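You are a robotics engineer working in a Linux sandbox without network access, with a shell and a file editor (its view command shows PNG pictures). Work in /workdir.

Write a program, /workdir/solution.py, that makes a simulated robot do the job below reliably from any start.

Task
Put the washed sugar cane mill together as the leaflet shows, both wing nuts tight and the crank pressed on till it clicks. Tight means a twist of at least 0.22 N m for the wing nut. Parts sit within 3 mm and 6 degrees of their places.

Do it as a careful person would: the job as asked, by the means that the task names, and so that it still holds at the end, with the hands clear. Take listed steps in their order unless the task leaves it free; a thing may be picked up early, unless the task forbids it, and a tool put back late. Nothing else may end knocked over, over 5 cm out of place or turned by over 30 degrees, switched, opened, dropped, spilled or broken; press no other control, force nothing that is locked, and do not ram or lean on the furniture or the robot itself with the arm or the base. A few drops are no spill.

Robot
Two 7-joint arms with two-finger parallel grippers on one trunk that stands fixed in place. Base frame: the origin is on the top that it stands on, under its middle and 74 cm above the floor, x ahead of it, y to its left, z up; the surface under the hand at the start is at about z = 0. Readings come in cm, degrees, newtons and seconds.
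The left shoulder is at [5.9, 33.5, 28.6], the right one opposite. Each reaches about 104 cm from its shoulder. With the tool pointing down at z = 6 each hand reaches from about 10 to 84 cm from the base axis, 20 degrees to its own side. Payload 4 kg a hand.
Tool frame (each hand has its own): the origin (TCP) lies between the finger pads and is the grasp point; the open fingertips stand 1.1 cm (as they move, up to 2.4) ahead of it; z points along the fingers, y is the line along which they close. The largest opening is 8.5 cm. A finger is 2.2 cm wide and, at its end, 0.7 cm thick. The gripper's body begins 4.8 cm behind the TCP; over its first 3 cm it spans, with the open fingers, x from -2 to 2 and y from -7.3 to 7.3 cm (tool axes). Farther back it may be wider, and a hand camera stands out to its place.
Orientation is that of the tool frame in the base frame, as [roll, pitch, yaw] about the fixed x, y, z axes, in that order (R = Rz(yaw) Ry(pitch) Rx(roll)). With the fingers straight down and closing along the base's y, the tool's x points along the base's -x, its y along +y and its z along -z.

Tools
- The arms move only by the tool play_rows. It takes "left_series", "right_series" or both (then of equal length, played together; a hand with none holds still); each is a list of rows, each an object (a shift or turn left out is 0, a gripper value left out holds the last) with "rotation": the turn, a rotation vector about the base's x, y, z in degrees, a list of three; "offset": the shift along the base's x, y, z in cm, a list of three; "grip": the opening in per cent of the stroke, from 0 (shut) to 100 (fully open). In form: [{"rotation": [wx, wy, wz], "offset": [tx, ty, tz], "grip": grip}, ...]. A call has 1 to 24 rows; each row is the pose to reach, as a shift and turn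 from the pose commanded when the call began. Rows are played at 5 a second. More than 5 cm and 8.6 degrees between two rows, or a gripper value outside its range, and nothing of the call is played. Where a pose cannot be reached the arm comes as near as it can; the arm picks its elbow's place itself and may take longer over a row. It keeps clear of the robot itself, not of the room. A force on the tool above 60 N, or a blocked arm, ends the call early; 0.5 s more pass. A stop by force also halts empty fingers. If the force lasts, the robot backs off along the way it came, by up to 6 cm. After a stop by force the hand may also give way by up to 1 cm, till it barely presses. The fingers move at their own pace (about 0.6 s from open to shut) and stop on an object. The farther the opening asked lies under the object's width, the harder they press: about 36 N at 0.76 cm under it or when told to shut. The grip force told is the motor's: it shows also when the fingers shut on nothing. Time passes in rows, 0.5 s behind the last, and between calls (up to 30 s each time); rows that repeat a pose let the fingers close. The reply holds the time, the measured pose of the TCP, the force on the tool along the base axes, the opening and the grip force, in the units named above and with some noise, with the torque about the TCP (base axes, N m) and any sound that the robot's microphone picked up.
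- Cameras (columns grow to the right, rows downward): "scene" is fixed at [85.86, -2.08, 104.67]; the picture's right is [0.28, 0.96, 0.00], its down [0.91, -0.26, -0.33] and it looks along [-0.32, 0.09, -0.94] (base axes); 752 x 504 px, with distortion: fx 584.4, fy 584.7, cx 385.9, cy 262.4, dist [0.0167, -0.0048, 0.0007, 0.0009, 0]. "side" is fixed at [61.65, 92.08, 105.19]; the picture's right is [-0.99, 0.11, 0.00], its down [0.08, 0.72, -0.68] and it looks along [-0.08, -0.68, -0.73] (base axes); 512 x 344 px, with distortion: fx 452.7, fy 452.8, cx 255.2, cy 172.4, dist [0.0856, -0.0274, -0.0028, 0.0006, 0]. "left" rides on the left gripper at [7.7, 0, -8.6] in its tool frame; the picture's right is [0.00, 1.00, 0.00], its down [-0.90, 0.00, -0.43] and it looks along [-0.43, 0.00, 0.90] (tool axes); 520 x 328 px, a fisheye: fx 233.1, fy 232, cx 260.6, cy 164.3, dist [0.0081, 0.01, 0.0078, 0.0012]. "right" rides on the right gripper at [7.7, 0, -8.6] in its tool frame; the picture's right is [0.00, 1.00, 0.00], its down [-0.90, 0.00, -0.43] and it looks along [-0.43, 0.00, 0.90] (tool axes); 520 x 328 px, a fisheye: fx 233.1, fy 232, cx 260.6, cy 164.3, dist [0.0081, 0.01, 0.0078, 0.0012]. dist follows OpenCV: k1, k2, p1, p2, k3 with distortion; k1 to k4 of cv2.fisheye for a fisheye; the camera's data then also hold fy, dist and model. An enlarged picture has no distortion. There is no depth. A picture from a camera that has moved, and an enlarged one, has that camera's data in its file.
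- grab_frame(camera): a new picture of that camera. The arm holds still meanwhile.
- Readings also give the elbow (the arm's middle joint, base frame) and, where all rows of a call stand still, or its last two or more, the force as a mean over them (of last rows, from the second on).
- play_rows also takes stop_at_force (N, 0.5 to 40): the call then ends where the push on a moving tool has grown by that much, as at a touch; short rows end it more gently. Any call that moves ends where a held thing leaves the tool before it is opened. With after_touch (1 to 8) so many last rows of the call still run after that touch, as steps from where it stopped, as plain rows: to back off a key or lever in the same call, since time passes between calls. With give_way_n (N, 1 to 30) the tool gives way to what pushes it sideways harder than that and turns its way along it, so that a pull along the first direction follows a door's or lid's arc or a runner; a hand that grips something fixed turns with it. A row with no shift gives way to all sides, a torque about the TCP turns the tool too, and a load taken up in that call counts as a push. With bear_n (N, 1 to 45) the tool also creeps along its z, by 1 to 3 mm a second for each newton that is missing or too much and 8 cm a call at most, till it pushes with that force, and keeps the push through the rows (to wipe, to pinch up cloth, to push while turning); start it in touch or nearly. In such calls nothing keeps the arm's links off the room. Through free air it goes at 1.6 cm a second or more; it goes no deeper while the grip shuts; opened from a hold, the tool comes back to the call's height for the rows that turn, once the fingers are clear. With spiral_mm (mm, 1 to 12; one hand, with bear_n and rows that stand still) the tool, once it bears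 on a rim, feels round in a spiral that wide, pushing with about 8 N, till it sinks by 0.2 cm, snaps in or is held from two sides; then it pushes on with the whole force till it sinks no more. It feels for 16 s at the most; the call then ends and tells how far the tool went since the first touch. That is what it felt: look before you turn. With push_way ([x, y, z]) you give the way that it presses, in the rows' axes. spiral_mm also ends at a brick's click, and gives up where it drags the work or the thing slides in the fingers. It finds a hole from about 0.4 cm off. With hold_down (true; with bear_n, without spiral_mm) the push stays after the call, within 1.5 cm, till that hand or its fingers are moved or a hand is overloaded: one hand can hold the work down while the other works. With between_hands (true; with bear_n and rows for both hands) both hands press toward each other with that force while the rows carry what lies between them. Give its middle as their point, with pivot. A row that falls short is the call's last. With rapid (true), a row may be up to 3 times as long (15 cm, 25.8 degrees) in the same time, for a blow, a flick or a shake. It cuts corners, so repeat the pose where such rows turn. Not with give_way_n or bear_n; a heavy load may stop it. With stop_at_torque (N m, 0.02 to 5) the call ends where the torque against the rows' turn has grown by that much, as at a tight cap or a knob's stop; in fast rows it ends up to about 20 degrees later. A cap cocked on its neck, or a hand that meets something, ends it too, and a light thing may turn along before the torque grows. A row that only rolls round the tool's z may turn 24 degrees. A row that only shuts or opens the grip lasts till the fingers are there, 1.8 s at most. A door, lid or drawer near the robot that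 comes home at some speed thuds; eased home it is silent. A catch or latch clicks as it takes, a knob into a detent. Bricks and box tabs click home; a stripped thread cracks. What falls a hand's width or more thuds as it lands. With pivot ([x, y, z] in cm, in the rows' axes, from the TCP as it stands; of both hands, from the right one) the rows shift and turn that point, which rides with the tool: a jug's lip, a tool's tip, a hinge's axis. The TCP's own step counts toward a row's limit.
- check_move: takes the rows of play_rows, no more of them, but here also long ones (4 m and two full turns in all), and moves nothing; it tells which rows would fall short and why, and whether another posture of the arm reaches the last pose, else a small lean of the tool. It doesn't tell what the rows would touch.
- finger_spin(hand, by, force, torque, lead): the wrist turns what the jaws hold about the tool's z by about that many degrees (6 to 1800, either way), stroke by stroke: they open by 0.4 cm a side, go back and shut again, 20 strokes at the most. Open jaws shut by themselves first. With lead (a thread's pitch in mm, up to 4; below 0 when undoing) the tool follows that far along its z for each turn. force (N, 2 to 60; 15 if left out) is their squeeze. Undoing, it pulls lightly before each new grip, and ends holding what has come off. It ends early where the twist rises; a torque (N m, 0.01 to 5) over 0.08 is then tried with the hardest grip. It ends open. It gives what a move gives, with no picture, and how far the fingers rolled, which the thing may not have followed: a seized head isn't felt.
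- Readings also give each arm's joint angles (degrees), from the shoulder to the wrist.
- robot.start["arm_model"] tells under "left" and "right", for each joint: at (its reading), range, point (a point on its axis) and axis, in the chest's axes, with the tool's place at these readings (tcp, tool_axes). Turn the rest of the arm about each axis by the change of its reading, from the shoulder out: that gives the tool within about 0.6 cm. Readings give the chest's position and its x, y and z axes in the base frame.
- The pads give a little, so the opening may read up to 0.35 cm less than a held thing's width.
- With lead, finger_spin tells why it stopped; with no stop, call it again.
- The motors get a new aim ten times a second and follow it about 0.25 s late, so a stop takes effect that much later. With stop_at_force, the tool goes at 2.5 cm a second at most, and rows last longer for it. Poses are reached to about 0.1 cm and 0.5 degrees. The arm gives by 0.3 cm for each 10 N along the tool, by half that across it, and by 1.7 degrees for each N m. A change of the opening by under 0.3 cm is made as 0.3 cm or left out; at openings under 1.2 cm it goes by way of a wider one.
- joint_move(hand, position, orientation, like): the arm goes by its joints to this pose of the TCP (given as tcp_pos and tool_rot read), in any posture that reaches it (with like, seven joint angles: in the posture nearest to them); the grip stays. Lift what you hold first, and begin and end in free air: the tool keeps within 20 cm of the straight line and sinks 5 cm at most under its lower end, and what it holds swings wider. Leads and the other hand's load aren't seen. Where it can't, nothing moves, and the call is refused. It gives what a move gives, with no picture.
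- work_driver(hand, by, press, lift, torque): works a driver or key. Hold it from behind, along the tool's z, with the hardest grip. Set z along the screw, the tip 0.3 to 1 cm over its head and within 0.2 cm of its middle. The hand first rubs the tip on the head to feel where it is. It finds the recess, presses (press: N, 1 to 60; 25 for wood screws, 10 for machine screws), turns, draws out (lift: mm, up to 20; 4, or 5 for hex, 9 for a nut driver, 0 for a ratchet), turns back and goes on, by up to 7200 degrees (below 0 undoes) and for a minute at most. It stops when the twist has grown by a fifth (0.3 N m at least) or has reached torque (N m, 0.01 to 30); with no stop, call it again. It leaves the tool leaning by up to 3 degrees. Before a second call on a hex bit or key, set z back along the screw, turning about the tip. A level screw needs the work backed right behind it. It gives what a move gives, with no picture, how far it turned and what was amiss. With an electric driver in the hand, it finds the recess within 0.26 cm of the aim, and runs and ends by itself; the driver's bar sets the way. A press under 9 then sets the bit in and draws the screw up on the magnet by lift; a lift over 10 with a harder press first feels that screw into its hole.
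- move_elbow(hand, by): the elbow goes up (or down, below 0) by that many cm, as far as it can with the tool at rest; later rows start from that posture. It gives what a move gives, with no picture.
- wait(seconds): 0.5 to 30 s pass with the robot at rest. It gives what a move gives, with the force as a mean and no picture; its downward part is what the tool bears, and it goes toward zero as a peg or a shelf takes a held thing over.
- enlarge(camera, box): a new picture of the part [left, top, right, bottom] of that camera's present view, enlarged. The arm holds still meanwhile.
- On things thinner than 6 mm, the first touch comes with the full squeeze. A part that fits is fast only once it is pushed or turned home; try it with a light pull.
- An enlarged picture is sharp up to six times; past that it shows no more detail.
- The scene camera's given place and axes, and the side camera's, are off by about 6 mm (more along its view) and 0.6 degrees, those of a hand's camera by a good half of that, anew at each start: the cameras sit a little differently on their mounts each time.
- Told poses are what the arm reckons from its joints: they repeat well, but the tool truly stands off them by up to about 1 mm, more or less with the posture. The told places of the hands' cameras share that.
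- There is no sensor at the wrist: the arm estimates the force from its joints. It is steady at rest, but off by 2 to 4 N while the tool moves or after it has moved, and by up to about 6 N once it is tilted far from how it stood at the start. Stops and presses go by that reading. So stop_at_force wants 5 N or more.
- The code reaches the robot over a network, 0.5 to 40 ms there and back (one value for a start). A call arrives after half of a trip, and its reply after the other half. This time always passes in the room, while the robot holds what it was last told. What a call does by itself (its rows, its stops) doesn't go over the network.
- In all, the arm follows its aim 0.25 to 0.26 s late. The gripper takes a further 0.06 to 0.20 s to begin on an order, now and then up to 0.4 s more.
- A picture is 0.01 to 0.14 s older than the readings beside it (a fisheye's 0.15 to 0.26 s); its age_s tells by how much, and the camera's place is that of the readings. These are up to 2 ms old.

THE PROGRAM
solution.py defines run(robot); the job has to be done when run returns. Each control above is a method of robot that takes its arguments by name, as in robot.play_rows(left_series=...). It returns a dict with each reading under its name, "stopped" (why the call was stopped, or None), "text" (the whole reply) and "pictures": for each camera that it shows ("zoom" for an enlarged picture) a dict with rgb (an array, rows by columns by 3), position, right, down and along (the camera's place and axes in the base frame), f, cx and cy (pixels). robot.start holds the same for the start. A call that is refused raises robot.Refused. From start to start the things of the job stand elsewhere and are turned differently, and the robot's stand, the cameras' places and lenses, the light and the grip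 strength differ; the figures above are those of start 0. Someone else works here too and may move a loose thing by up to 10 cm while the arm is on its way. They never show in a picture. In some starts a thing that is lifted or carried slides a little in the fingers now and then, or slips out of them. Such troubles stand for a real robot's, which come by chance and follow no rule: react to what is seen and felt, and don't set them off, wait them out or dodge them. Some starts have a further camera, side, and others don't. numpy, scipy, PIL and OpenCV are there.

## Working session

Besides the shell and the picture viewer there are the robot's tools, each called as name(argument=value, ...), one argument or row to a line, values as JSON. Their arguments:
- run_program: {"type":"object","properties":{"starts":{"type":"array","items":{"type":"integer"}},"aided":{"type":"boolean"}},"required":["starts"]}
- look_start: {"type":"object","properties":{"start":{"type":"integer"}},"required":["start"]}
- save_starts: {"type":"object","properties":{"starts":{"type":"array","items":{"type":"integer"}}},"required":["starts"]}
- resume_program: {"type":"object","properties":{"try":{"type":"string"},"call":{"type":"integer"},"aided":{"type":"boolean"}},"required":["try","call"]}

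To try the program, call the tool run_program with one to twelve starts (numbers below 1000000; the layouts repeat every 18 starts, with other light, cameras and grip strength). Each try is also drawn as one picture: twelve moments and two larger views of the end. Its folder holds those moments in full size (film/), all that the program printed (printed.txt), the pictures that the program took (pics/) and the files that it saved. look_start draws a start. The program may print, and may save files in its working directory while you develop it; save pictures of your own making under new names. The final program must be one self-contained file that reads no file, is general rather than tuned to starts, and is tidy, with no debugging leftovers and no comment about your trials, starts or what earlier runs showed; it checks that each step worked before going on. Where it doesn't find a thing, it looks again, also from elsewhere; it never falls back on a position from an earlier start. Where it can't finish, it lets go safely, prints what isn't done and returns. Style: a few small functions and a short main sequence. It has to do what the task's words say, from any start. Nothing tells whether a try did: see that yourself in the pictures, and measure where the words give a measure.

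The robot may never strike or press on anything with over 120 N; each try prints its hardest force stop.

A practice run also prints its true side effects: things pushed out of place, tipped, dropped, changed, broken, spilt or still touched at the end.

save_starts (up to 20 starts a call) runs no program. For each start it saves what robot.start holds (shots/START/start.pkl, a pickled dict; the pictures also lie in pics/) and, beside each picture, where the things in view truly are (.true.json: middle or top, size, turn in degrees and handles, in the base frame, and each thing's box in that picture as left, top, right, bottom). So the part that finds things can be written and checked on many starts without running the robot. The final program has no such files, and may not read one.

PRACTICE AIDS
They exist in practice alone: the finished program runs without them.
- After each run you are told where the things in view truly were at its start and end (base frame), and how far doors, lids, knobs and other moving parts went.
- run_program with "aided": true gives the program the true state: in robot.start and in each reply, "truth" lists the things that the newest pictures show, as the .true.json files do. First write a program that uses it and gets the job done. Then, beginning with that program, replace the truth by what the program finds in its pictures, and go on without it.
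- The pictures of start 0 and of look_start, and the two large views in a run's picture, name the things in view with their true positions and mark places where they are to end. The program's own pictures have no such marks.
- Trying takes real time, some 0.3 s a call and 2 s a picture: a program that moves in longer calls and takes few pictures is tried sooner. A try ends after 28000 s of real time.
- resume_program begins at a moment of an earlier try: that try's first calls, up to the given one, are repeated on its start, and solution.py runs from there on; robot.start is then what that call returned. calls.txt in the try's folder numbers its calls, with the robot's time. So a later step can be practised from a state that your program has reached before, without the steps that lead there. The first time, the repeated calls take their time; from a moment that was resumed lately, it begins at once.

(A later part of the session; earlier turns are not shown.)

```bash
cd /workdir; cat src/d_arm.py src/e_bench.py
```

```text
# ---------------------------------------------------------------- one arm and its camera

LOWEST = np.array([-150, -35, 22, -150, 14, -163])
HIGHEST = np.array([150, 100, 140, 150, 112, 163])
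EMPTY = 0.12


class Trouble(Exception):
    """Something didn't go as it should."""


class Arm:
    """An arm with its elbow up. A posture is its six angles other than the upper arm's twist."""

    def __init__(self, robot, side, readings):
        self.robot, self.side, self.readings = robot, side, readings
        self.outward = 1 if side == 'left' else -1
        model = robot.start['arm_model'][side]
        joints = np.array([*model['point'], model['tcp']]) + robot.start['chest position']
        links = np.diff(joints[1::2], axis=0)
        self.shoulder = np.r_[joints[0, :2], joints[1, 2]]
        self.lengths = np.linalg.norm(links, axis=1)
        twists = np.sign((np.array(model['axis'])[::2] * [Z, *links]).sum(1))
        self.signs = np.array([twists[0], 1, 1, twists[2], 1, twists[3]])
        self.lens = {**robot.start['pictures'][side]}
        self.camera = inv(self.pose) @ axes(self.lens['position'], self.lens['down'], self.lens['along'])
        self.mount = np.eye(4)
        self.held = self.grip = self.in_hand = self.bias = self.taken_from = None
        self.heard = ''

    def reading(self, name):
        return np.array(self.readings[f'{self.side}_{name}'], float)

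    @property
    def pose(self):
        pose = shift(*self.reading('tcp_pos'))
        pose[:3, :3] = Rotation.from_euler('xyz', self.reading('tool_rot'), degrees=True).as_matrix()
        return pose

    @property
    def width(self):
        return float(self.reading('gripper_width'))

    def posture(self, pose):
        """The posture that puts the tool at this pose."""
        upper, fore, hand = self.lengths
        reach = pose[:3, 3] - hand * pose[:3, 2] - self.shoulder
        bend = np.arccos(np.clip((reach @ reach - upper ** 2 - fore ** 2) / (2 * upper * fore), -1, 1))
        lift = np.arctan2(np.hypot(*reach[:2]), reach[2]) - np.arctan2(fore * np.sin(bend), upper + fore * np.cos(bend))
        swing = np.arctan2(reach[1], reach[0])
        wrist = Rotation.from_euler('ZY', [swing, lift + bend]).as_matrix().T @ pose[:3, :3]
        return np.degrees([swing, lift, bend, np.arctan2(wrist[1, 2], wrist[0, 2]),
                           np.arccos(np.clip(wrist[2, 2], -1, 1)), np.arctan2(-wrist[2, 1], wrist[2, 0])])

    def links(self, posture):
        """The poses of the upper arm, the forearm and the tool."""
        swing, lift, bend, twist, tilt, roll = posture
        upper = shift(*self.shoulder) @ turn(Z * swing) @ turn(Y * lift)
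        fore = upper @ shift(z=self.lengths[0]) @ turn(Y * bend)
        wrist = fore @ shift(z=self.lengths[1]) @ turn(Z * twist) @ turn(Y * tilt) @ turn(Z * (roll + 180))
        return upper, fore, wrist @ shift(z=self.lengths[2])

    def body(self, pose, width):
        """The two limbs, the hand and what it holds, as a list of (shape, pose)."""
        upper, fore, _ = self.links(self.posture(pose))
        held = [(self.held.shape, pose @ self.in_hand)] if self.held else []
        return [(UPPER_ARM, upper), (FOREARM, fore), *gripper(pose, width), *held]

    def sweep(self, start, goal, step, angle):
        """The tool's poses, at most step and angle apart, while the joints go evenly from start to goal."""
        first, last, count = self.posture(start), self.posture(goal), 1
        while True:
            poses = [self.links(posture)[2] for posture in np.linspace(first, last, count + 1)]
            excess = (np.array([gap(a, b) for a, b in zip(poses, poses[1:])]) / (step, angle)).max()
            if excess <= 1:
                return poses[1:]
            count = int(count * excess) + 1

    def slack(self, pose):
        """By how many degrees the joints stay inside their ranges at this pose."""
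        posture = self.posture(pose)
        return min((posture - LOWEST).min(), (HIGHEST - posture).min())

    def hold(self, thing, grip, in_hand):
        """Notes that the fingers have shut on the thing, which has this pose in the tool's axes."""
        self.held, self.grip, self.in_hand, self.bias = thing, grip, in_hand, np.eye(4)
        self.taken_from = thing.pose = self.pose @ in_hand

    def call(self, control, **arguments):
        """Uses a control of the robot, and notices if the held thing is gone."""
        reply = getattr(self.robot, control)(**arguments)
        self.readings.update(reply)
        self.heard += str(reply.get('heard') or '')
        if self.held and self.width < self.grip.shut + EMPTY:
            lost, self.held = self.held, None
            if lost.seat is None:
                lost.pose = grounded(lost.shape, self.pose @ self.in_hand)
            raise Trouble(f'the {lost.kind.name} has left the fingers')
        return reply

    def play(self, poses, width=None, **options):
        """Takes the tool through the poses, one a row. Returns why it was stopped, or None."""
        grip = {} if width is None else {'grip': float(np.clip(width / 0.085, 0, 100))}
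        while len(poses):
            start, rows = self.pose, []
            for pose in poses[:24]:
                rotation = rotvec_of(pose @ inv(start))
                if rows and np.linalg.norm(rotation) > 165:
                    break
                rows.append({'offset': (pose - start)[:3, 3].tolist(), 'rotation': rotation.tolist(), **grip})
            stopped = self.call('play_rows', **{f'{self.side}_series': rows}, **options)['stopped']
            if stopped:
                return stopped
            poses = poses[len(rows):]
        return None

    def slide(self, goal, step=3.0, **options):
        """Takes the tool straight to the goal."""
        return self.play(between(self.pose, goal, step, 6.0), **options)

    def set_width(self, width):
        self.play([self.pose], width)

    def raise_elbow(self):
        """Puts the elbow back up if it has wandered aside."""
        if np.linalg.norm(self.reading('elbow') - self.links(self.posture(self.pose))[1][:3, 3]) > 7:
            self.call('move_elbow', hand=self.side, by=40)

    def follow(self, poses, rapid=False):
        """Takes the tool through free air, in stretches: the elbow wanders as the wrist turns."""
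        wrist = np.array([self.posture(pose)[[3, 5]] for pose in (self.pose, *poses)])
        strain = np.cumsum(np.maximum(np.abs(np.diff(wrist, axis=0)).max(1), 3)) // 66
        for stretch in np.split(np.array(poses), np.flatnonzero(np.diff(strain)) + 1):
            self.raise_elbow()
            if self.play(stretch, rapid=rapid) or gap(self.pose, stretch[-1])[0] > 1.5:
                raise Trouble(f'the {self.side} arm was stopped on its way')

    def look(self, points=None):
        """An enlarged picture, from the hand's camera, of the place that the points span, or of all it sees."""
        self.call('wait', seconds=0.5)
        lens, size = self.lens, np.array(self.lens['rgb'].shape[1::-1])
        matrix = np.array([[lens['f'], 0, lens['cx']], [0, lens['fy'], lens['cy']], [0, 0, 1]])
        local = CUBE * 9 if points is None else apply(inv(self.pose @ self.camera), points)
        slopes = np.clip(local[:, :2] / np.maximum(local[:, 2:], 0.5), (-1.2, -0.8), (1.2, 0.8))
        pixels = cv2.fisheye.distortPoints(slopes[None], matrix, np.array(lens['dist']))[0].clip(0, size)
        half = np.clip(np.ptp(pixels, axis=0).max() / 2 + 5, size[0] / 12, size[1] / 2 - 2)
        middle = np.clip((pixels.min(0) + pixels.max(0)) / 2, half, size - half)
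        zoom = self.robot.enlarge(camera=self.side, box=[*map(float, middle - half), *map(float, middle + half)])
        told = dict(zip(('right', 'down', 'along', 'position'), (self.pose @ self.camera)[:3].T))
        return Picture({**zoom['pictures']['zoom'], **told}, self.mount, gripper(self.pose, self.width)[:1])

    def swing_to(self, goal):
        """Goes to the goal by the joints, with the elbow straight up."""
        like = np.insert(self.posture(goal) * self.signs, 2, 0.0)
        angles = Rotation.from_matrix(goal[:3, :3]).as_euler('xyz', degrees=True)
        self.call('joint_move', hand=self.side, position=goal[:3, 3].tolist(), orientation=angles.tolist(),
                  like=like.tolist())
# ---------------------------------------------------------------- what stands where, and getting about

DOWN = axes((0, 0, 0), -Y, -Z)
CUBE = box(SIDES, SIDES, SIDES)
NOWHERE = shift(z=-1000)
# The leans of a hand at which its camera looks down, the best first.
FROM_ABOVE, ASLANT = (25, 10, -5, 40, -20, 55), (-10, -25, 55, 5)


class Thing:
    """A thing on the table, or, once it has a seat, a part that sits in the frame."""

    def __init__(self, kind, pose):
        self.kind, self.shape, self.pose, self.seat = kind, kind.shape, pose, None

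    @property
    def middle(self):
        return self.kind.middle(self.pose)

    @property
    def corners(self):
        return apply(self.pose, self.shape.corners)


class Bench:
    """The robot's arms and what it knows of the table. Misses are the tool's poses at which a grip has failed."""

    def __init__(self, robot):
        self.robot, self.things, self.frame, self.table = robot, [], None, None
        readings = dict(robot.start)
        self.left, self.right = self.arms = [Arm(robot, side, readings) for side in ('left', 'right')]
        self.scene_mount, self.misses, self.frame_moved = np.eye(4), [], False
        self.fixtures = [(MAST, np.eye(4))] + [(COLUMN, shift(*arm.shoulder[:2])) for arm in self.arms]

    def all_of(self, *kinds):
        return [thing for thing in self.things if thing.kind in kinds]

    def placed(self, *but):
        """The things that no hand holds, as a list of (shape, pose)."""
        but = (*but, *(arm.held for arm in self.arms))
        return [(thing.shape, thing.pose) for thing in self.things if thing not in but]

    def set_frame(self, pose):
        self.frame.pose = pose
        for thing in self.things:
            thing.pose = thing.pose if thing.seat is None else pose @ thing.seat

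    def other(self, arm):
        return self.right if arm is self.left else self.left

    def nearest_first(self, point):
        return sorted(self.arms, key=lambda arm: np.linalg.norm(point - arm.shoulder))

    def from_edge(self, point):
        """How far inside the table's outline a point lies."""
        return cv2.pointPolygonTest(self.table, (float(point[0]), float(point[1])), True)

    def level(self, point):
        """The height of the table or board under a point."""
        return max([0.0] + [BOARD_TOP for board in self.all_of(*BOARDS)
                            if board.shape.distance(apply(inv(board.pose), [[*point[:2], BOARD_TOP / 2]]))[0] < 0])

    def over_mill(self, point):
        return (np.abs(apply(inv(self.frame.pose), point)[:2]) < FRAME.shape.high[:2]).all()

    def room(self, arm, pose, width, enough, *but):
        """How far the arm at this pose keeps from everything, but no more than enough."""
        body, other = arm.body(pose, width), self.other(arm)
        spare = clearance(body, other.body(other.pose, other.width), enough + 3) - 3
        return min(spare, clearance(body[1:], self.fixtures, enough),
                   clearance(body, self.placed(*but), enough), *(lowest(*piece) for piece in body))


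def around(points, margin):
    return (points[:, None] + margin * CUBE).reshape(-1, 3)


def raised(pose, height):
    return shift(z=max(0.0, height - pose[2, 3])) @ pose


def waypoints(arm, start, goal):
    """Poses that a way from start to goal may pass: some over both ends and some strewn over the table."""
    poses = [shift(z=rise) @ end for end in (start, goal) for rise in (4, 10, 18, 28)]
    poses += [arm.links(arm.posture(shift(z=4) @ end) - np.eye(6)[1] * back + np.eye(6)[4] * back * keep)[2]
              for end in (start, goal) for back in (10, 22, 35) for keep in (0, 1)]
    poses += [arm.links(posture)[2] for posture in np.random.default_rng(0).uniform(LOWEST, HIGHEST, (1500, 6))]
    return [pose for pose in poses if arm.slack(pose) > 1 and pose[2, 2] < 0.05 and 12 < pose[0, 3] and pose[2, 3] < 55
            and abs(pose[1, 3]) < 68]


def route(bench, arm, start, goal):
    """The corners of a short, free way from start to goal; None if there is none."""
    poses = [start, goal, *waypoints(arm, start, goal)]
    postures = np.array([arm.posture(pose) for pose in poses]) * [1, 1, 0.7, 0.5, 0.5, 0.2]
    lengths = np.linalg.norm(postures[:, None] - postures, axis=2) + 3
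    rooms = [min(bench.room(arm, end, arm.width, 1.5) - 0.4, 0.8) for end in (start, goal)]

    @functools.lru_cache(None)
    def free(a, b):
        for pose in arm.sweep(poses[a], poses[b], 2, 8):
            margin = min(2.5, *(room + 0.12 * gap(pose, end)[0] for room, end in zip(rooms, (start, goal))))
            if bench.room(arm, pose, arm.width, max(margin, 0) + 0.1) < margin:
                return False
        return True

    for _ in range(400):
        previous, path = dijkstra(lengths, indices=1, return_predecessors=True)[1], [0]
        while path[-1] > 1 or len(path) == 1:
            path.append(previous[path[-1]])
        if path[-1] < 0:
            return None
        blocked = next((pair for pair in zip(path, path[1:]) if not free(*pair)), None)
        if blocked is None:
            return [poses[k] for k in path]
        lengths[blocked] = lengths[blocked[::-1]] = np.inf
    return None


def travel(bench, arm, goal):
    """Takes the hand through free air to the goal."""
    corners = route(bench, arm, arm.pose, goal) if arm.slack(goal) > 0 else None
    if corners is None:
        raise Trouble(f'the {arm.side} arm has no free way')
    step, angle = (3.5, 7.0) if arm.held else (6.0, 12.0)
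    arm.follow([pose for a, b in zip(corners, corners[1:]) for pose in (*arm.sweep(a, b, step, angle), b)], not arm.held)
    arm.follow([goal], not arm.held)


def go(bench, arm, goal):
    """Like travel, after the other arm has made way."""
    park(bench, bench.other(arm))
    travel(bench, arm, goal)


def parking(arm):
    return shift(22, arm.outward * 62, 38) @ turn(Z * arm.outward * 60) @ DOWN


def park(bench, arm):
    if gap(arm.pose, parking(arm))[0] > 2:
        travel(bench, arm, parking(arm))


# ---------------------------------------------------------------- finding the things

def scene_picture(bench):
    """A sharp picture of the whole table."""
    height, width = bench.robot.start['pictures']['scene']['rgb'].shape[:2]
    boxes = [[max(0, i * width / 3 - 4), max(0, j * height / 3 - 3),
              min(width, (i + 1) * width / 3 + 4), min(height, (j + 1) * height / 3 + 3)]
             for i in range(3) for j in range(3)]
    tiles = [bench.robot.enlarge(camera='scene', box=part)['pictures']['zoom'] for part in boxes]
    return Picture(mosaic(tiles), bench.scene_mount, bench.fixtures)


def sightings(bench, pictures, kind, spots, cell, *but):
    """(merit, share of edges confirmed, pose) of what looks like this kind near the spots, the best first.

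    The first picture is searched. With a second one from elsewhere, the thing may also lean.
    """
    picture, found = pictures[0], []
    others = [(thing.shape, thing.pose) for thing in bench.things
              if thing not in but and (thing.kind not in BOARDS or kind in BOARDS)]
    leaflet = [(thing.shape, thing.pose) for thing in bench.all_of(LEAFLET)]
    hidden = picture.covered(others + picture.screens, 4) | picture.covered(leaflet, 2.5 / picture.grain(spots[0]))
    ground = picture.on_level(np.mgrid[:picture.size[0]:8, :picture.size[1]:8].T, 0.0)
    beyond = np.array([[bench.from_edge(point) < 2 for point in row] for row in ground], np.uint8)
    hidden |= cv2.resize(beyond, picture.size, interpolation=cv2.INTER_NEAREST) > 0
    clues = Clues(picture, kind, np.mean(spots, 0), cell, hidden)
    tries = [(at_rest, pose, 0.0) for pose in clues.search(spots, kind.rests, 6)]
    if len(pictures) > 1:
        tries += [(leaning, pose, 0.2) for pose in [pose for _, pose, _ in tries[:3]] + clues.search(spots, kind.slants, 12)]
    for settle, pose, handicap in tries:
        middle, eye = kind.middle(pose), picture.pose[:3, 3]
        rise = bench.level(middle) * (kind in PARTS)
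        pose = shift(*(eye - middle) * rise / (eye - middle)[2]) @ pose
        pose, share = settle(pictures, kind, pose, others, 0.2 + kind.shape.radius / 8)
        likeness = clues.likeness(pose, kind.shape.top(pose))[clues.half, clues.half]
        found.append((2 * share + likeness - handicap, share, pose))
    return sorted(found, key=lambda sighting: -sighting[0])


def table_spots(bench, step, around=(45, 0), reach=75):
    """Points on the table, step apart, within reach of a place."""
    offsets = np.arange(-(reach // step), reach // step + 1) * step
    spots = [np.array([around[0] + x, around[1] + y, 0.0]) for x in offsets for y in offsets]
    return [spot for spot in spots if bench.from_edge(spot) > -step / 2]


def add_best(bench, picture, kind):
    """Notes the thing of this kind that the picture shows best. Returns the merit of that sighting."""
    merit, _, pose = (*sightings(bench, [picture], kind, table_spots(bench, 16), 10), (0, 0, NOWHERE))[0]
    bench.things.append(Thing(kind, pose))
    return merit


def add_leaflet(bench, pictures):
    """Notes the leaflet: a light card that faces the frame, with the green table before and beside it."""
    card = apply(CARD, [(x, y, 0) for x in np.linspace(-20, 20, 11) for y in (1, 4, 9, 15, 22, 28)])
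    around = np.vstack([[(x, -11, 0) for x in np.linspace(-20, 20, 11)],
                        apply(CARD, [(22.5 * side, y, 0) for side in SIDES for y in (1, 3, 5, 8, 11, 14)])])
    points, weights = np.vstack([card, around]), np.r_[np.ones(len(card)), np.full(len(around), -2.0)]
    spots, best = np.array(table_spots(bench, 1.5, bench.frame.middle / 4, 40)), (-np.inf, None)
    votes = [np.pad((p.colours['light'] - p.colours['green']) * ~p.covered(p.screens), 1) for p in pictures]
    for rotation in (turn(Z * yaw) for yaw in range(0, 360, 3)):
        facing = spots[unit(spots - bench.frame.middle) @ rotation[:3, 1] > 0.3]
        scores = np.zeros(len(facing))
        for picture, vote in zip(pictures, votes):
            pixels = np.clip(picture.project(facing[:, None] + apply(rotation, points)) + 1, 0, picture.size + 1).astype(int)
            scores += vote[pixels[..., 1], pixels[..., 0]] @ weights
        if len(facing) and scores.max() > best[0]:
            best = scores.max(), shift(*facing[scores.argmax()]) @ rotation
    bench.things.append(Thing(LEAFLET, refine(pictures[-1:], LEAFLET.shape, best[1], [1, 1, 0.01, 0.01, 0.01, 3], [], 2.5)[0]))


def viewpoints(bench, arm, target, distance, leans, roll):
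    """Free poses of the hand from which its camera looks at the target; those with an early lean and the
    wrist near that roll come first."""
    poses = []
    for (rank, lean), yaw in itertools.product(enumerate(leans), range(0, 360, 15)):
        tool = turn(Z * yaw) @ DOWN @ turn(Y * lean)
        pose = shift(*target - apply(tool @ arm.camera, [0, -0.15 * distance, distance])) @ tool
        if arm.slack(pose) > 6:
            poses.append((35 * rank + abs(arm.posture(pose)[5] - roll), pose))
    return (pose for _, pose in sorted(poses, key=lambda pair: pair[0])
            if clearance(arm.body(pose, 8.5), bench.placed(), 3) >= 3
            and clearance(gripper(pose, 8.5), bench.fixtures, 3) >= 3)


def view(bench, target, distance, leans=FROM_ABOVE):
    """Brings a hand's camera over the target. Returns that arm."""
    for arm in bench.nearest_first(target):
        roll = np.clip(arm.posture(arm.pose)[5], -60, 60)
        for pose in viewpoints(bench, arm, target, distance, leans, roll):
            arm.set_width(8.5)
            go(bench, arm, pose)
            return arm
    raise Trouble('no hand can look there')


def calibrate(bench, arm):
    """Looks at the frame from several sides to learn how the hand's camera truly sits, and where the frame is."""
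    frame, pictures = bench.frame, []
    for roll, leans in ((-110, (25, 5)), (-50, (-25, -10, 5)), (50, (-25, -10, 5)), (110, (25, 5))):
        go(bench, arm, next(viewpoints(bench, arm, frame.middle, 27, leans, roll)))
        pictures.append(arm.look(frame.corners))

    def settle(rough):
        numbers = 0.0
        for scale in (0.05, 0.1, 0.2, 0.4, 1.0):
            small = [picture.shrunk(scale) for picture in pictures]
            numbers, shares = fit(lambda n: [(p, p.told @ nudge(n[6:]), frame.shape, moved(frame.shape, rough, n[:6]), [])
                                             for p in small],
                                  [2, 2, 0.01, 0.01, 0.01, 2, 0.4, 0.4, 0.6, 0.4, 0.4, 0.4], (5, 4, 3, 2), numbers)
        return min(shares), moved(frame.shape, rough, numbers[:6]), nudge(numbers[6:])

    share, pose, mount = max((settle(shift(*1.5 * way) @ flat(frame.pose)) for way in (0 * X, X, -X, Y, -Y)),
                             key=lambda result: result[0])
    if share < 0.45:
        raise Trouble('the frame is not where it seemed to be')
    arm.mount = mount
    bench.set_frame(pose)


def find_frame(bench):
    """Looks for the frame anew, around the place where it was."""
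    frame, seated = bench.frame, [thing for thing in bench.things if thing.seat is not None]
    picture = view(bench, frame.middle, 36).look()
    seen = sightings(bench, [picture], FRAME, table_spots(bench, 7, frame.middle, 14), 4.5, frame, *seated)
    if not seen or seen[0][0] < 1:
        raise Trouble('the frame is not to be seen')
    bench.set_frame(seen[0][2])
    bench.frame_moved = False


def survey(bench):
    """Gets the cameras to agree and notes everything on the table. Returns the parts that it isn't sure of."""
    for arm in bench.arms:
        arm.slide(raised(arm.pose, 40), 4.5)
        arm.swing_to(parking(arm))
    picture = scene_picture(bench)
    bench.table, bench.things = table_outline(picture), []
    if add_best(bench, picture, FRAME) < 1:
        raise Trouble('the frame is not to be seen')
    bench.frame = bench.things[0]
    go(bench, bench.right, shift(*bench.frame.pose[:2, 3] - (5, 8), 36) @ DOWN @ turn(Y * -6))
    add_leaflet(bench, [picture, bench.right.look()])
    told = bench.frame.middle
    for arm in (bench.right, bench.left):
        calibrate(bench, arm)
    picture.mount = bench.scene_mount = inv(picture.told) @ shift(*(bench.frame.middle - told) * [1, 1, 0]) @ picture.pose
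    bench.table = table_outline(picture)
    for kind in BOARDS:
        add_best(bench, picture, kind)
        board = bench.things[-1]
        close = view(bench, board.middle, 32).look()
        board.pose = kind.nearest(at_rest([close], kind, board.pose, bench.placed(board), 1.2)[0], bench.frame.pose)
    return [bench.things[-1] for kind in PARTS if add_best(bench, picture, kind) < 1.9]
```

```bash
cd /workdir; cat src/f_plans.py src/g_handling.py
```

```text
# ---------------------------------------------------------------- ways to hold and to carry the parts

STAND_OFF = 4.5
Carry = collections.namedtuple('Carry', 'cost grip start end onward', defaults=[None])


class Grip:
    """The tool's pose in a part's own axes, the part's width there, and whether it can be fitted so.

    The open fingers are wider than the part by spare; told to shut so far, they may miss its width by play.
    The fingertips aim deeper by press, so as to graze the table.
    """

    def __init__(self, pose, width, final=False, cost=0, spare=1.2, play=0.35, press=0.0, shut=0.0):
        self.pose, self.width, self.final, self.cost, self.play = pose, width, final, cost, play
        self.opening, self.press, self.shut = min(8.4, width + spare), press, shut


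def grips(point, closing, approach, width, bite, leans=(0,), final=False, cost=0, **more):
    """Grips whose fingertips reach by bite past a point. They lean about the line of closing, best by the first lean."""
    return [Grip(axes(point, side * closing, apply(turn(closing * lean), approach)) @ shift(z=bite - fingertip(width)),
                 width, final, cost + abs(lean - leans[0]), **more) for lean in leans for side in SIDES]


LEANS = (0, 12, -12, 25, -25)
EDGES = grips((0, 0, 1.9), X, -Y, 7.4, 0.13, press=0.3, shut=6.9)
GRIPS = {
    PAN: grips((0, -7.45, 2.2), Y, -Z, 0.3, 1.15, (0,), True) + grips((0, -7.45, 2.2), Y, -Z, 0.3, 0.9, LEANS, True, 10)
    + grips((0, 7.45, 2.2), Y, -Z, 0.3, 1.2, LEANS) + grips((0, -7.45, 2.2), Y, -Z, 0.3, 1.2, LEANS)
    + grips((4.05, 0, 2.2), X, -Z, 0.3, 1.2, LEANS) + grips((-4.05, 0, 2.2), X, -Z, 0.3, 1.2, LEANS),
    SIEVE: grips((0, 0, 4.2), Y, -Z, 0.3, 1.4, LEANS, True) + EDGES,
    LOWER: grips((0, 0, 0), Y, -Z, 3.9, 0.9, LEANS, True),
    DRIVE: grips((0.3, 0, 0), Y, -Z, 3.95, 0.9, LEANS, True),
    BLOCK: grips((0, 0, 1.6), X, -Z, 1.8, 1.0, (0,), True) + grips((0, 0, 1.6), X, -Z, 1.8, 1.5, LEANS)
    + grips((0, 0, 0), Y, -X, 2.38, 0.0, (-45, -30, -60)) + grips((0, 0, 0), X, -Y, 1.8, 0.0, (45, 30, 60)),
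    PLATE: grips((0, 0, 0.4), Y, -Z, 5.6, 0.8, LEANS, True),
    NUT: grips((0, 0, 2.2), Y, -Z, 0.35, 0.8, (0,), True) + grips((0, 0, 1.1), Z, -Y, 2.15, 0.65, LEANS, play=0.7),
    CRANK: grips((1.61, 0, -2.8), X, -Y, 0.82, 0.5, (0, -15), True, spare=0.6)
    + grips((1.61, 0, -2.8), X, Y, 0.82, 0.65, (0, 15), True)
    + grips((4.8, 0, -7.5), Z, Y, 2.6, 0.5, (45, 30, 60, 0, -30)) + grips((4.8, 0, -7.5), Z, -Y, 2.6, 0.5, (-45, -30, -60, 0, 30)),
}
# A lying nut is held by its wing tips and tipped about the rim of its hub, to a slant from which it settles upright.
WING_TIPS = grips((0, -0.76, 1.5), X, -Y, 3.55, 0, press=0.15, shut=3.15)
TIPPING = [shift(y=-0.76) @ turn(X * -angle) @ shift(y=0.76) for angle in range(0, 61, 6)]


def pinches(thing):
    """Rough grips, good only for moving the thing to a better place. Those are best that catch its widest points well."""
    pose, found = thing.kind.level(thing.pose), []
    along = axes(thing.middle, pose[:3, np.abs(pose[2, :3]).argmin()], -Z)
    for yaw, lean, lift in itertools.product(range(0, 360, 15), (0, 15, -15, 30, -30), (0.05, 0.45, 0.9)):
        tool = along @ turn(Z * yaw) @ turn(Y * lean)
        tool = shift(z=thing.corners[:, 2].min() + lift + 1.1 * abs(tool[2, 0]) - tool[2, 3]) @ tool
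        points = apply(inv(tool) @ thing.pose, thing.shape.skin)
        caught, near = (points[(np.abs(points[:, 0]) < 1.1 + more) & (points[:, 2] < more), 1] for more in (-0.2, 0.3))
        if len(caught) and 0.2 < np.ptp(near) < 7.5:
            width = np.ptp(near)
            tool = tool @ shift(0, (near.min() + near.max()) / 2, -fingertip(width))
            cost = 30 * width + 100 * (width - np.ptp(caught) + lift) + abs(lean)
            found.append(Grip(inv(pose) @ tool, width, False, cost, 1.5, 2.0))
    return found


def awkwardness(bench, arm, thing, pose, grip, least_room=0.1):
    """What it costs the arm to hold the thing at this pose with this grip; inf if it can't."""
    tool = pose @ grip.pose
    back, lean = tool @ shift(z=-STAND_OFF), tilt_of(tool[:3, 2], -Z)
    if lean > 91 or min(arm.slack(tool), arm.slack(back), arm.slack(shift(z=5) @ tool)) < 3:
        return np.inf
    if any(np.all(np.array(gap(tool @ turn(Z * flip), miss)) < (0.5, 8)) for miss in bench.misses for flip in (0, 180)):
        return np.inf
    boards = bench.all_of(*BOARDS)
    floors, others = [(board.shape, board.pose) for board in boards], bench.placed(thing, *boards)
    hands = [gripper(tool, grip.width), gripper(tool, grip.opening), gripper(back, grip.opening)]
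    if any(min(lowest(*piece) for piece in hand) < -0.2 or clearance(hand, floors, 0.0) < -0.2 for hand in hands[:2]):
        return np.inf
    room = min(clearance(hand + arm.body(tool, 0)[:2], others + bench.fixtures[:1], 1.5) for hand in hands)
    posture = arm.posture(tool)
    strain = max(0, 25 - arm.slack(tool)) + 0.05 * abs(posture[5]) + 0.1 * abs(posture[3])
    return np.inf if room < least_room else grip.cost + 0.5 * lean + strain + 15 / room


def ways(bench, arm, thing, among, *poses):
    """For each of these grips that is possible at one of the poses, its least cost and the pose that gives it."""
    variants = [variant for pose in poses for variant in thing.kind.variants(pose)]
    costs = {grip: min(((awkwardness(bench, arm, thing, variant, grip), variant) for variant in variants),
                       key=lambda pair: pair[0]) for grip in among}
    return {grip: pair for grip, pair in costs.items() if pair[0] < np.inf}


def cheapest(carries):
    return min([Carry(np.inf, None, None, None), *carries], key=lambda carry: carry.cost)


def best_carry(first, second, more=0.0):
    """The cheapest carry with a grip that two sets of ways share; more is added to its cost."""
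    return cheapest(Carry(first[grip][0] + second[grip][0] + more, grip, first[grip][1], second[grip][1])
                    for grip in first if grip in second)


def tipping(start, end):
    """The poses of a lying nut that is turned on the spot and then tipped to its end pose."""
    turned = end @ inv(TIPPING[-1])
    return between(start, turned, 1, 8)[:-1] + [turned @ step for step in TIPPING]


def tippings(bench, arm, thing, pose, yaws=(0,), least_room=0.8):
    """The carries with which the arm can stand up a nut that lies at this pose on a level place, far from the edge."""
    if thing.kind is not NUT or abs(pose[2, 2]) > 0.1 or bench.from_edge(pose[:3, 3]) < 9:
        return
    lying = axes(pose[:3, 3], Z, pose[:3, 2])
    if np.ptp([bench.level(point) for point in around(apply(lying, [-Z, 2 * Z]), 0.8 + least_room)]) > 0:
        return
    for grip, yaw in itertools.product(WING_TIPS, yaws):
        end = lying @ turn(Y * yaw) @ TIPPING[-1]
        way = tipping(lying, end)[::-1]
        if (end @ grip.pose)[2, 0] > 0 and all(arm.slack(step @ grip.pose) > 3 for step in way):
            cost = max(awkwardness(bench, arm, thing, step, grip, least_room) for step in (*way[::4], lying))
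            yield Carry(cost + 0.1 * abs(yaw), grip, lying, end)


def free_spots(bench, thing, giver, taker):
    """Bare places on the table or on a board that one arm reaches and where the other works easily, the best first."""
    heights = np.full((400, 400), -1.0, np.float32)
    solids = [np.c_[bench.table, np.zeros(len(bench.table))]]
    solids += [apply(pose, solid) for shape, pose in bench.placed(thing) + bench.fixtures for solid in shape.solids]
    for solid in sorted(solids, key=lambda corners: corners[:, 2].max()):
        cv2.fillConvexPoly(heights, cv2.convexHull((solid[:, 1::-1] * 2 + 200).round().astype(np.int32)), solid[:, 2].max())
    room = sum(cv2.distanceTransform(np.uint8(np.abs(heights - level) < 0.1), cv2.DIST_L2, 5) for level in (0, BOARD_TOP)) / 2
    places = np.dstack([*(np.indices(heights.shape) - 200) / 2, heights])
    reach = {hand: np.linalg.norm((places - hand.shoulder)[..., :2], axis=2) for hand in bench.arms}
    inside = cv2.distanceTransform(np.uint8(heights >= 0), cv2.DIST_L2, 5) / 2
    merits = (6 * np.minimum(room - thing.shape.radius, 6) + 2 * np.minimum(inside, 22) - np.abs(reach[taker] - 48)
              - np.maximum(reach[giver] - 64, 0) - (1 if thing.kind is NUT else 0.3) * np.linalg.norm(places - thing.middle, axis=2))
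    merits[(room < thing.shape.radius + 1) | (places[..., 0] < 15) | (np.minimum(*reach.values()) < 27)
           | (reach[taker] > 70) | (reach[giver] > 80)] = -np.inf
    spots = []
    while len(spots) < (12 if thing.kind is NUT else 4) and merits.max() > -np.inf:
        spots.append(places.reshape(-1, 3)[merits.argmax()])
        merits[np.linalg.norm(places - spots[-1], axis=2) < 8] = -np.inf
    return spots


def handovers(bench, giver, thing, holds, fits):
    """The carries of a sieve, held by its edges, to where the other hand can take it by its faces for one of its fits."""
    taker, edges = bench.other(giver), [grip for grip in EDGES if grip in holds]
    spots = free_spots(bench, thing, giver, taker) if edges else []
    for spot, height, yaw, slant in itertools.product(spots, (14, 24), range(0, 360, 30), (65, 45)):
        pose = shift(*spot + height * Z) @ turn(Z * yaw) @ turn(X * slant)
        first = best_carry(holds, ways(bench, giver, thing, edges, pose))
        onward = best_carry(ways(bench, taker, thing, fits, pose), fits) if first.grip else first
        if onward.grip and clearance(giver.body(first.end @ first.grip.pose, first.grip.opening),
                                     taker.body(onward.start @ onward.grip.pose, onward.grip.opening), 1) >= 1:
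            yield first._replace(cost=first.cost + onward.cost + gap(pose, thing.pose)[0], onward=onward)


def plan(bench, thing, goals, fitters):
    """(arm, carry, whether it is the last) for the first of the fewest carries that get the thing to a goal,
    by a fitter, or that get a lying nut upright."""
    kind = thing.kind
    arms = bench.nearest_first(thing.middle)
    takes = {arm: ways(bench, arm, thing, GRIPS[kind], thing.pose) for arm in arms}
    fits = {arm: ways(bench, arm, thing, [grip for grip in GRIPS[kind] if grip.final and arm in fitters], *goals)
            for arm in arms}

    def last_carry(arm, pose, holds, *freedom):
        return cheapest([best_carry(holds, fits[arm]), *tippings(bench, arm, thing, pose, *freedom)])

    @functools.lru_cache(None)
    def stopovers(fitter, spot):
        """The thing's poses at a spot, and what it costs to get on from each in one carry, in two and at all."""
        poses = [shift(*spot) @ turn(Z * yaw) @ rest for rest in kind.stands for yaw in range(0, 360, 30)]
        stops = [ways(bench, fitter, thing, GRIPS[kind], pose) for pose in poses]
        one = [last_carry(fitter, pose, stop).cost for pose, stop in zip(poses, stops)]
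        two = [min(best_carry(stop, other, more).cost for other, more in zip(stops, one)) for stop in stops]
        return poses, one, two, [0] * len(poses)

    for arm in arms:
        carry = cheapest([last_carry(arm, thing.pose, takes[arm], range(-160, 161, 20), 0.3),
                          *handovers(bench, arm, thing, takes[arm], fits[bench.other(arm)])])
        if carry.grip:
            return arm, carry, True
    for (further, rough), arm, fitter in itertools.product(((1, False), (2, False), (2, True), (3, False)), arms,
                                                           [arm for arm in arms if fits[arm]]):
        if rough:
            more = ways(bench, arm, thing, pinches(thing), thing.pose)
            takes[arm].update(sorted(more.items(), key=lambda item: item[1][0])[:16])
        spots = [stopovers(fitter, tuple(spot)) for spot in free_spots(bench, thing, arm, fitter) if takes[arm]]
        carry = cheapest(best_carry(takes[arm], ways(bench, arm, thing, takes[arm], pose), more + 8 * rank)
                         for rank, stops in enumerate(spots) for pose, more in zip(stops[0], stops[further]) if more < np.inf)
        if carry.grip:
            return arm, carry, False
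    bench.misses.clear()
    raise Trouble(f'no hand has a grip for the {kind.name}')
# ---------------------------------------------------------------- looking at a part, taking it and setting it down

OVER_MILL = 16.5


def inspect(bench, thing, spot):
    """Looks closely for the thing at a spot; from two sides, unless it clearly rests as usual. Returns the pictures."""
    size, middle, pictures = thing.shape.radius, np.r_[spot[:2], bench.level(spot) + 1.5], []
    for leans in (FROM_ABOVE, ASLANT):
        pictures.append(view(bench, middle, 19 + 0.8 * size, leans).look(middle + (size + 2) * CUBE * [1, 1, 0]))
        seen = sightings(bench, pictures, thing.kind, [middle * [1, 1, 0]], 3, thing)
        if not seen or seen[0][1] > 0.66:
            break
    if not seen or seen[0][0] < 1.3:
        raise Trouble(f'the {thing.kind.name} is not there')
    thing.pose = seen[0][2]
    return pictures


def guesses(bench, thing):
    """Spots where the thing may be: where it was, then what wide views show near there, from afar and all over."""
    def shown(picture, spots, cell):
        return [thing.kind.middle(pose) for merit, _, pose in sightings(bench, [picture], thing.kind, spots, cell, thing)[:1]
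                if merit > 1.0]

    def near(spot):
        try:
            return shown(view(bench, spot * [1, 1, 0], 30).look(), table_spots(bench, 7, spot, 14), 4.5)
        except Trouble:
            return []

    if thing.pose is not NOWHERE:
        yield thing.middle
        yield from near(thing.middle)
    for arm in bench.arms:
        park(bench, arm)
    yield from shown(scene_picture(bench), table_spots(bench, 16), 10)
    for spot in (*(board.middle for board in bench.all_of(*BOARDS)), *table_spots(bench, 26, reach=55)):
        yield from near(spot)


def locate(bench, thing):
    """Finds a loose thing exactly. Returns close pictures of it."""
    for spot in guesses(bench, thing):
        with contextlib.suppress(Trouble):
            return inspect(bench, thing, spot)
    thing.pose = NOWHERE
    raise Trouble(f'the {thing.kind.name} is not to be seen')


def grasp(bench, arm, thing, pose, grip, pictures=()):
    """Shuts the fingers on the thing, which has about this pose; the pictures show it from elsewhere.

    Returns by how much the thing is rolled from the pose that the grip is made for.
    """
    arm.set_width(grip.opening)
    go(bench, arm, pose @ grip.pose @ shift(z=-STAND_OFF))
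    pictures = [*pictures, arm.look(around(thing.corners, 0.7))]
    level, screens = thing.kind.level(thing.pose), bench.placed(thing)
    rough = max((at_rest(pictures, thing.kind, start, screens, 0.6) for start in (thing.pose, level @ inv(thing.pose) @ level)),
                key=lambda result: result[1])[0]
    thing.pose, share = at_rest(pictures[-1:], thing.kind, rough, screens, 0.15)
    if share < 0.35:
        raise Trouble(f'the {thing.kind.name} has moved')
    tool = thing.kind.nearest(thing.pose, pose) @ grip.pose
    tool = shift(z=max(0, bench.level(tool[:3, 3]) - 0.05 - lowest(*gripper(tool, grip.width)[0])) - grip.press) @ tool
    arm.slide(tool @ shift(z=-STAND_OFF))
    arm.slide(tool, stop_at_force=7)
    arrived = gap(arm.pose, tool)[0] < 0.35
    if arrived:
        arm.set_width(grip.shut)
    if not arrived or arm.width < grip.shut + EMPTY or abs(arm.width + 0.1 - grip.width) > grip.play:
        bench.misses.append(tool)
        arm.set_width(grip.opening)
        arm.slide(tool @ shift(z=-STAND_OFF))
        raise Trouble(f'the {thing.kind.name} is not between the fingers' if arrived else 'something is in the way')
    rolled = inv(thing.kind.level(thing.pose)) @ thing.pose
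    arm.hold(thing, grip, inv(grip.pose) @ rolled)
    return rolled


def lift(bench, arm):
    """Lifts the held thing off what it stands on, or out of the mill."""
    pose = arm.pose @ arm.in_hand
    rise = (OVER_MILL - lowest(arm.held.shape, pose)) * bench.over_mill(arm.held.kind.middle(pose))
    arm.slide(shift(z=max(rise, 3)) @ arm.pose, 1.0)


def take(bench, arm, thing, carry, pictures):
    """Picks the thing up. Returns the pose that it will have at the end of the carry."""
    rolled = grasp(bench, arm, thing, carry.start, carry.grip, pictures)
    if carry.grip.final:
        see_gripped(bench, arm, arm.look(around(thing.corners, 0.5)))
    lift(bench, arm)
    return carry.end @ rolled


def fit_held(bench, arm, picture, spread, doubt, angle=0):
    """Like refine, for the held thing: it moves between the pads, from a start that is turned there by angle."""
    thing, tool = arm.held, arm.pose
    pads = axes(apply(tool, (0, 0, fingertip(arm.width) - 0.7)), tool[:3, 1], Z - tool[:3, 1] * tool[2, 1])
    start = moved(thing.shape, tool @ arm.bias @ arm.in_hand, np.r_[0, 0, 0, Y * angle], pads)
    level, down, swing = spread
    return refine([picture], thing.shape, start, [level, 0.03, down, 0.2, swing, 0.2], bench.placed(), doubt, pads)


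def see_gripped(bench, arm, picture):
    """Learns how the thing sits in the fingers while it still stands at a known height, and so by how much it
    looks farther from the camera than it is."""
    thing = arm.held
    seen, share = fit_held(bench, arm, picture, (0.4, 0.4, 0.2), 0.6)
    if share < 0.25:
        raise Trouble(f'the {thing.kind.name} sits askew in the fingers')
    sight = thing.kind.middle(seen) - picture.pose[:3, 3]
    arm.bias = shift(*sight @ arm.pose[:3, :3] * (thing.kind.middle(seen) - thing.middle)[2] / min(sight[2], -5))
    arm.in_hand = inv(arm.pose @ arm.bias) @ seen


def see_held(bench, arm, picture):
    """Corrects where the held thing sits in the fingers. The more it would have slid, the clearer that has to show."""
    fits = [fit_held(bench, arm, picture, spread, doubt)
            for spread, doubt in (((0.02, 0.02, 0.2), 0.6), ((0.02, 0.5, 2), 1.2), ((0.5, 0.5, 8), 1.2))]
    if max(share for _, share in fits) < 0.45:
        fits += [fit_held(bench, arm, picture, (0.5, 0.5, 8), 1.2, angle) for angle in range(-75, 76, 10)]
    seen, share = fits[np.argmax([share - (0, 0.03, 0.15)[min(k, 2)] for k, (_, share) in enumerate(fits)])]
    arm.in_hand = inv(arm.pose @ arm.bias) @ seen
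    arm.held.pose = arm.pose @ arm.in_hand
    if share < 0.25:
        raise Trouble(f'the {arm.held.kind.name} sits askew in the fingers')


def bring(arm, pose):
    """The pose of the tool that puts the held thing at this pose."""
    return pose @ inv(arm.in_hand)


def let_go(bench, arm):
    """Opens the fingers, if they hold anything, and draws them back."""
    if arm.held:
        arm.held.pose, arm.held = arm.pose @ arm.in_hand, None
        bench.set_frame(bench.frame.pose)
        arm.set_width(max(arm.grip.opening, arm.width + 0.6))
        arm.slide(arm.pose @ shift(z=-STAND_OFF), 1.5)


def set_down(bench, arm, pose):
    """Stands the held thing on the table."""
    go(bench, arm, bring(arm, shift(z=2.0) @ pose))
    if not arm.slide(bring(arm, shift(z=0.4) @ pose), 0.4, stop_at_force=6):
        arm.slide(bring(arm, shift(z=-0.1) @ pose), 0.1, stop_at_force=6)
    let_go(bench, arm)


def stand_up(bench, arm, nut, carry, pictures):
    """Tips a lying nut up in its place. The hold on its wing tips is poor, so it stays low."""
    grasp(bench, arm, nut, carry.start, carry.grip, pictures)
    lying = shift(z=bench.level(nut.middle)) @ grounded(nut.shape, NUT.nearest(nut.pose, carry.start))
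    way = [step @ inv(lying) @ arm.pose for step in tipping(lying, lying @ inv(carry.start) @ carry.end)]
    arm.follow([shift(z=0.35) @ pose for pose in (arm.pose, *way[:-1])] + [shift(z=0.12) @ way[-1]])
    let_go(bench, arm)


def hand_over(bench, giver, pose, carry):
    """Holds the thing out at this pose, and takes it with the other hand for that carry. Returns that arm."""
    taker, thing, grip = bench.other(giver), giver.held, carry.grip
    go(bench, giver, bring(giver, pose))
    tool = giver.pose @ shift(z=-0.1) @ giver.in_hand @ inv(pose) @ carry.start @ grip.pose
    taker.set_width(grip.opening)
    travel(bench, taker, tool @ shift(z=-STAND_OFF))
    if not taker.slide(tool, stop_at_force=7):
        taker.set_width(grip.shut)
    if not EMPTY < taker.width < grip.width + grip.play:
        taker.set_width(grip.opening)
        taker.slide(tool @ shift(z=-STAND_OFF))
        raise Trouble(f'the {thing.kind.name} does not pass from hand to hand')
    giver.held = None
    taker.hold(thing, grip, inv(grip.pose))
    giver.set_width(giver.grip.opening)
    giver.slide(giver.pose @ shift(z=-STAND_OFF), 1.5)
    return taker


def put_aside(bench, arm):
    """Stands the held thing on the place of the table that it came from or, failing that, on a bare one."""
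    thing, kind = arm.held, arm.held.kind
    rolled = inv(kind.level(arm.taken_from)) @ arm.taken_from
    grip = Grip(rolled @ inv(arm.in_hand), arm.width)
    hanging = DOWN @ inv(grip.pose)
    hanging = shift(z=-min(lowest(thing.shape, hanging), lowest(*gripper(DOWN, arm.width)[0]))) @ hanging
    places = [shift(*spot) @ turn(Z * yaw) for spot in free_spots(bench, thing, arm, arm) for yaw in range(0, 360, 30)]
    back = [kind.level(arm.taken_from)] if lowest(thing.shape, arm.taken_from) < 1.1 else []
    for poses in (back, [place @ rest for place in places for rest in kind.stands], [place @ hanging for place in places]):
        costs = [awkwardness(bench, arm, thing, pose, grip) for pose in poses]
        if min(costs, default=np.inf) < np.inf:
            return set_down(bench, arm, poses[np.argmin(costs)] @ rolled)
    raise Trouble(f'there is no place for the {kind.name}')
```

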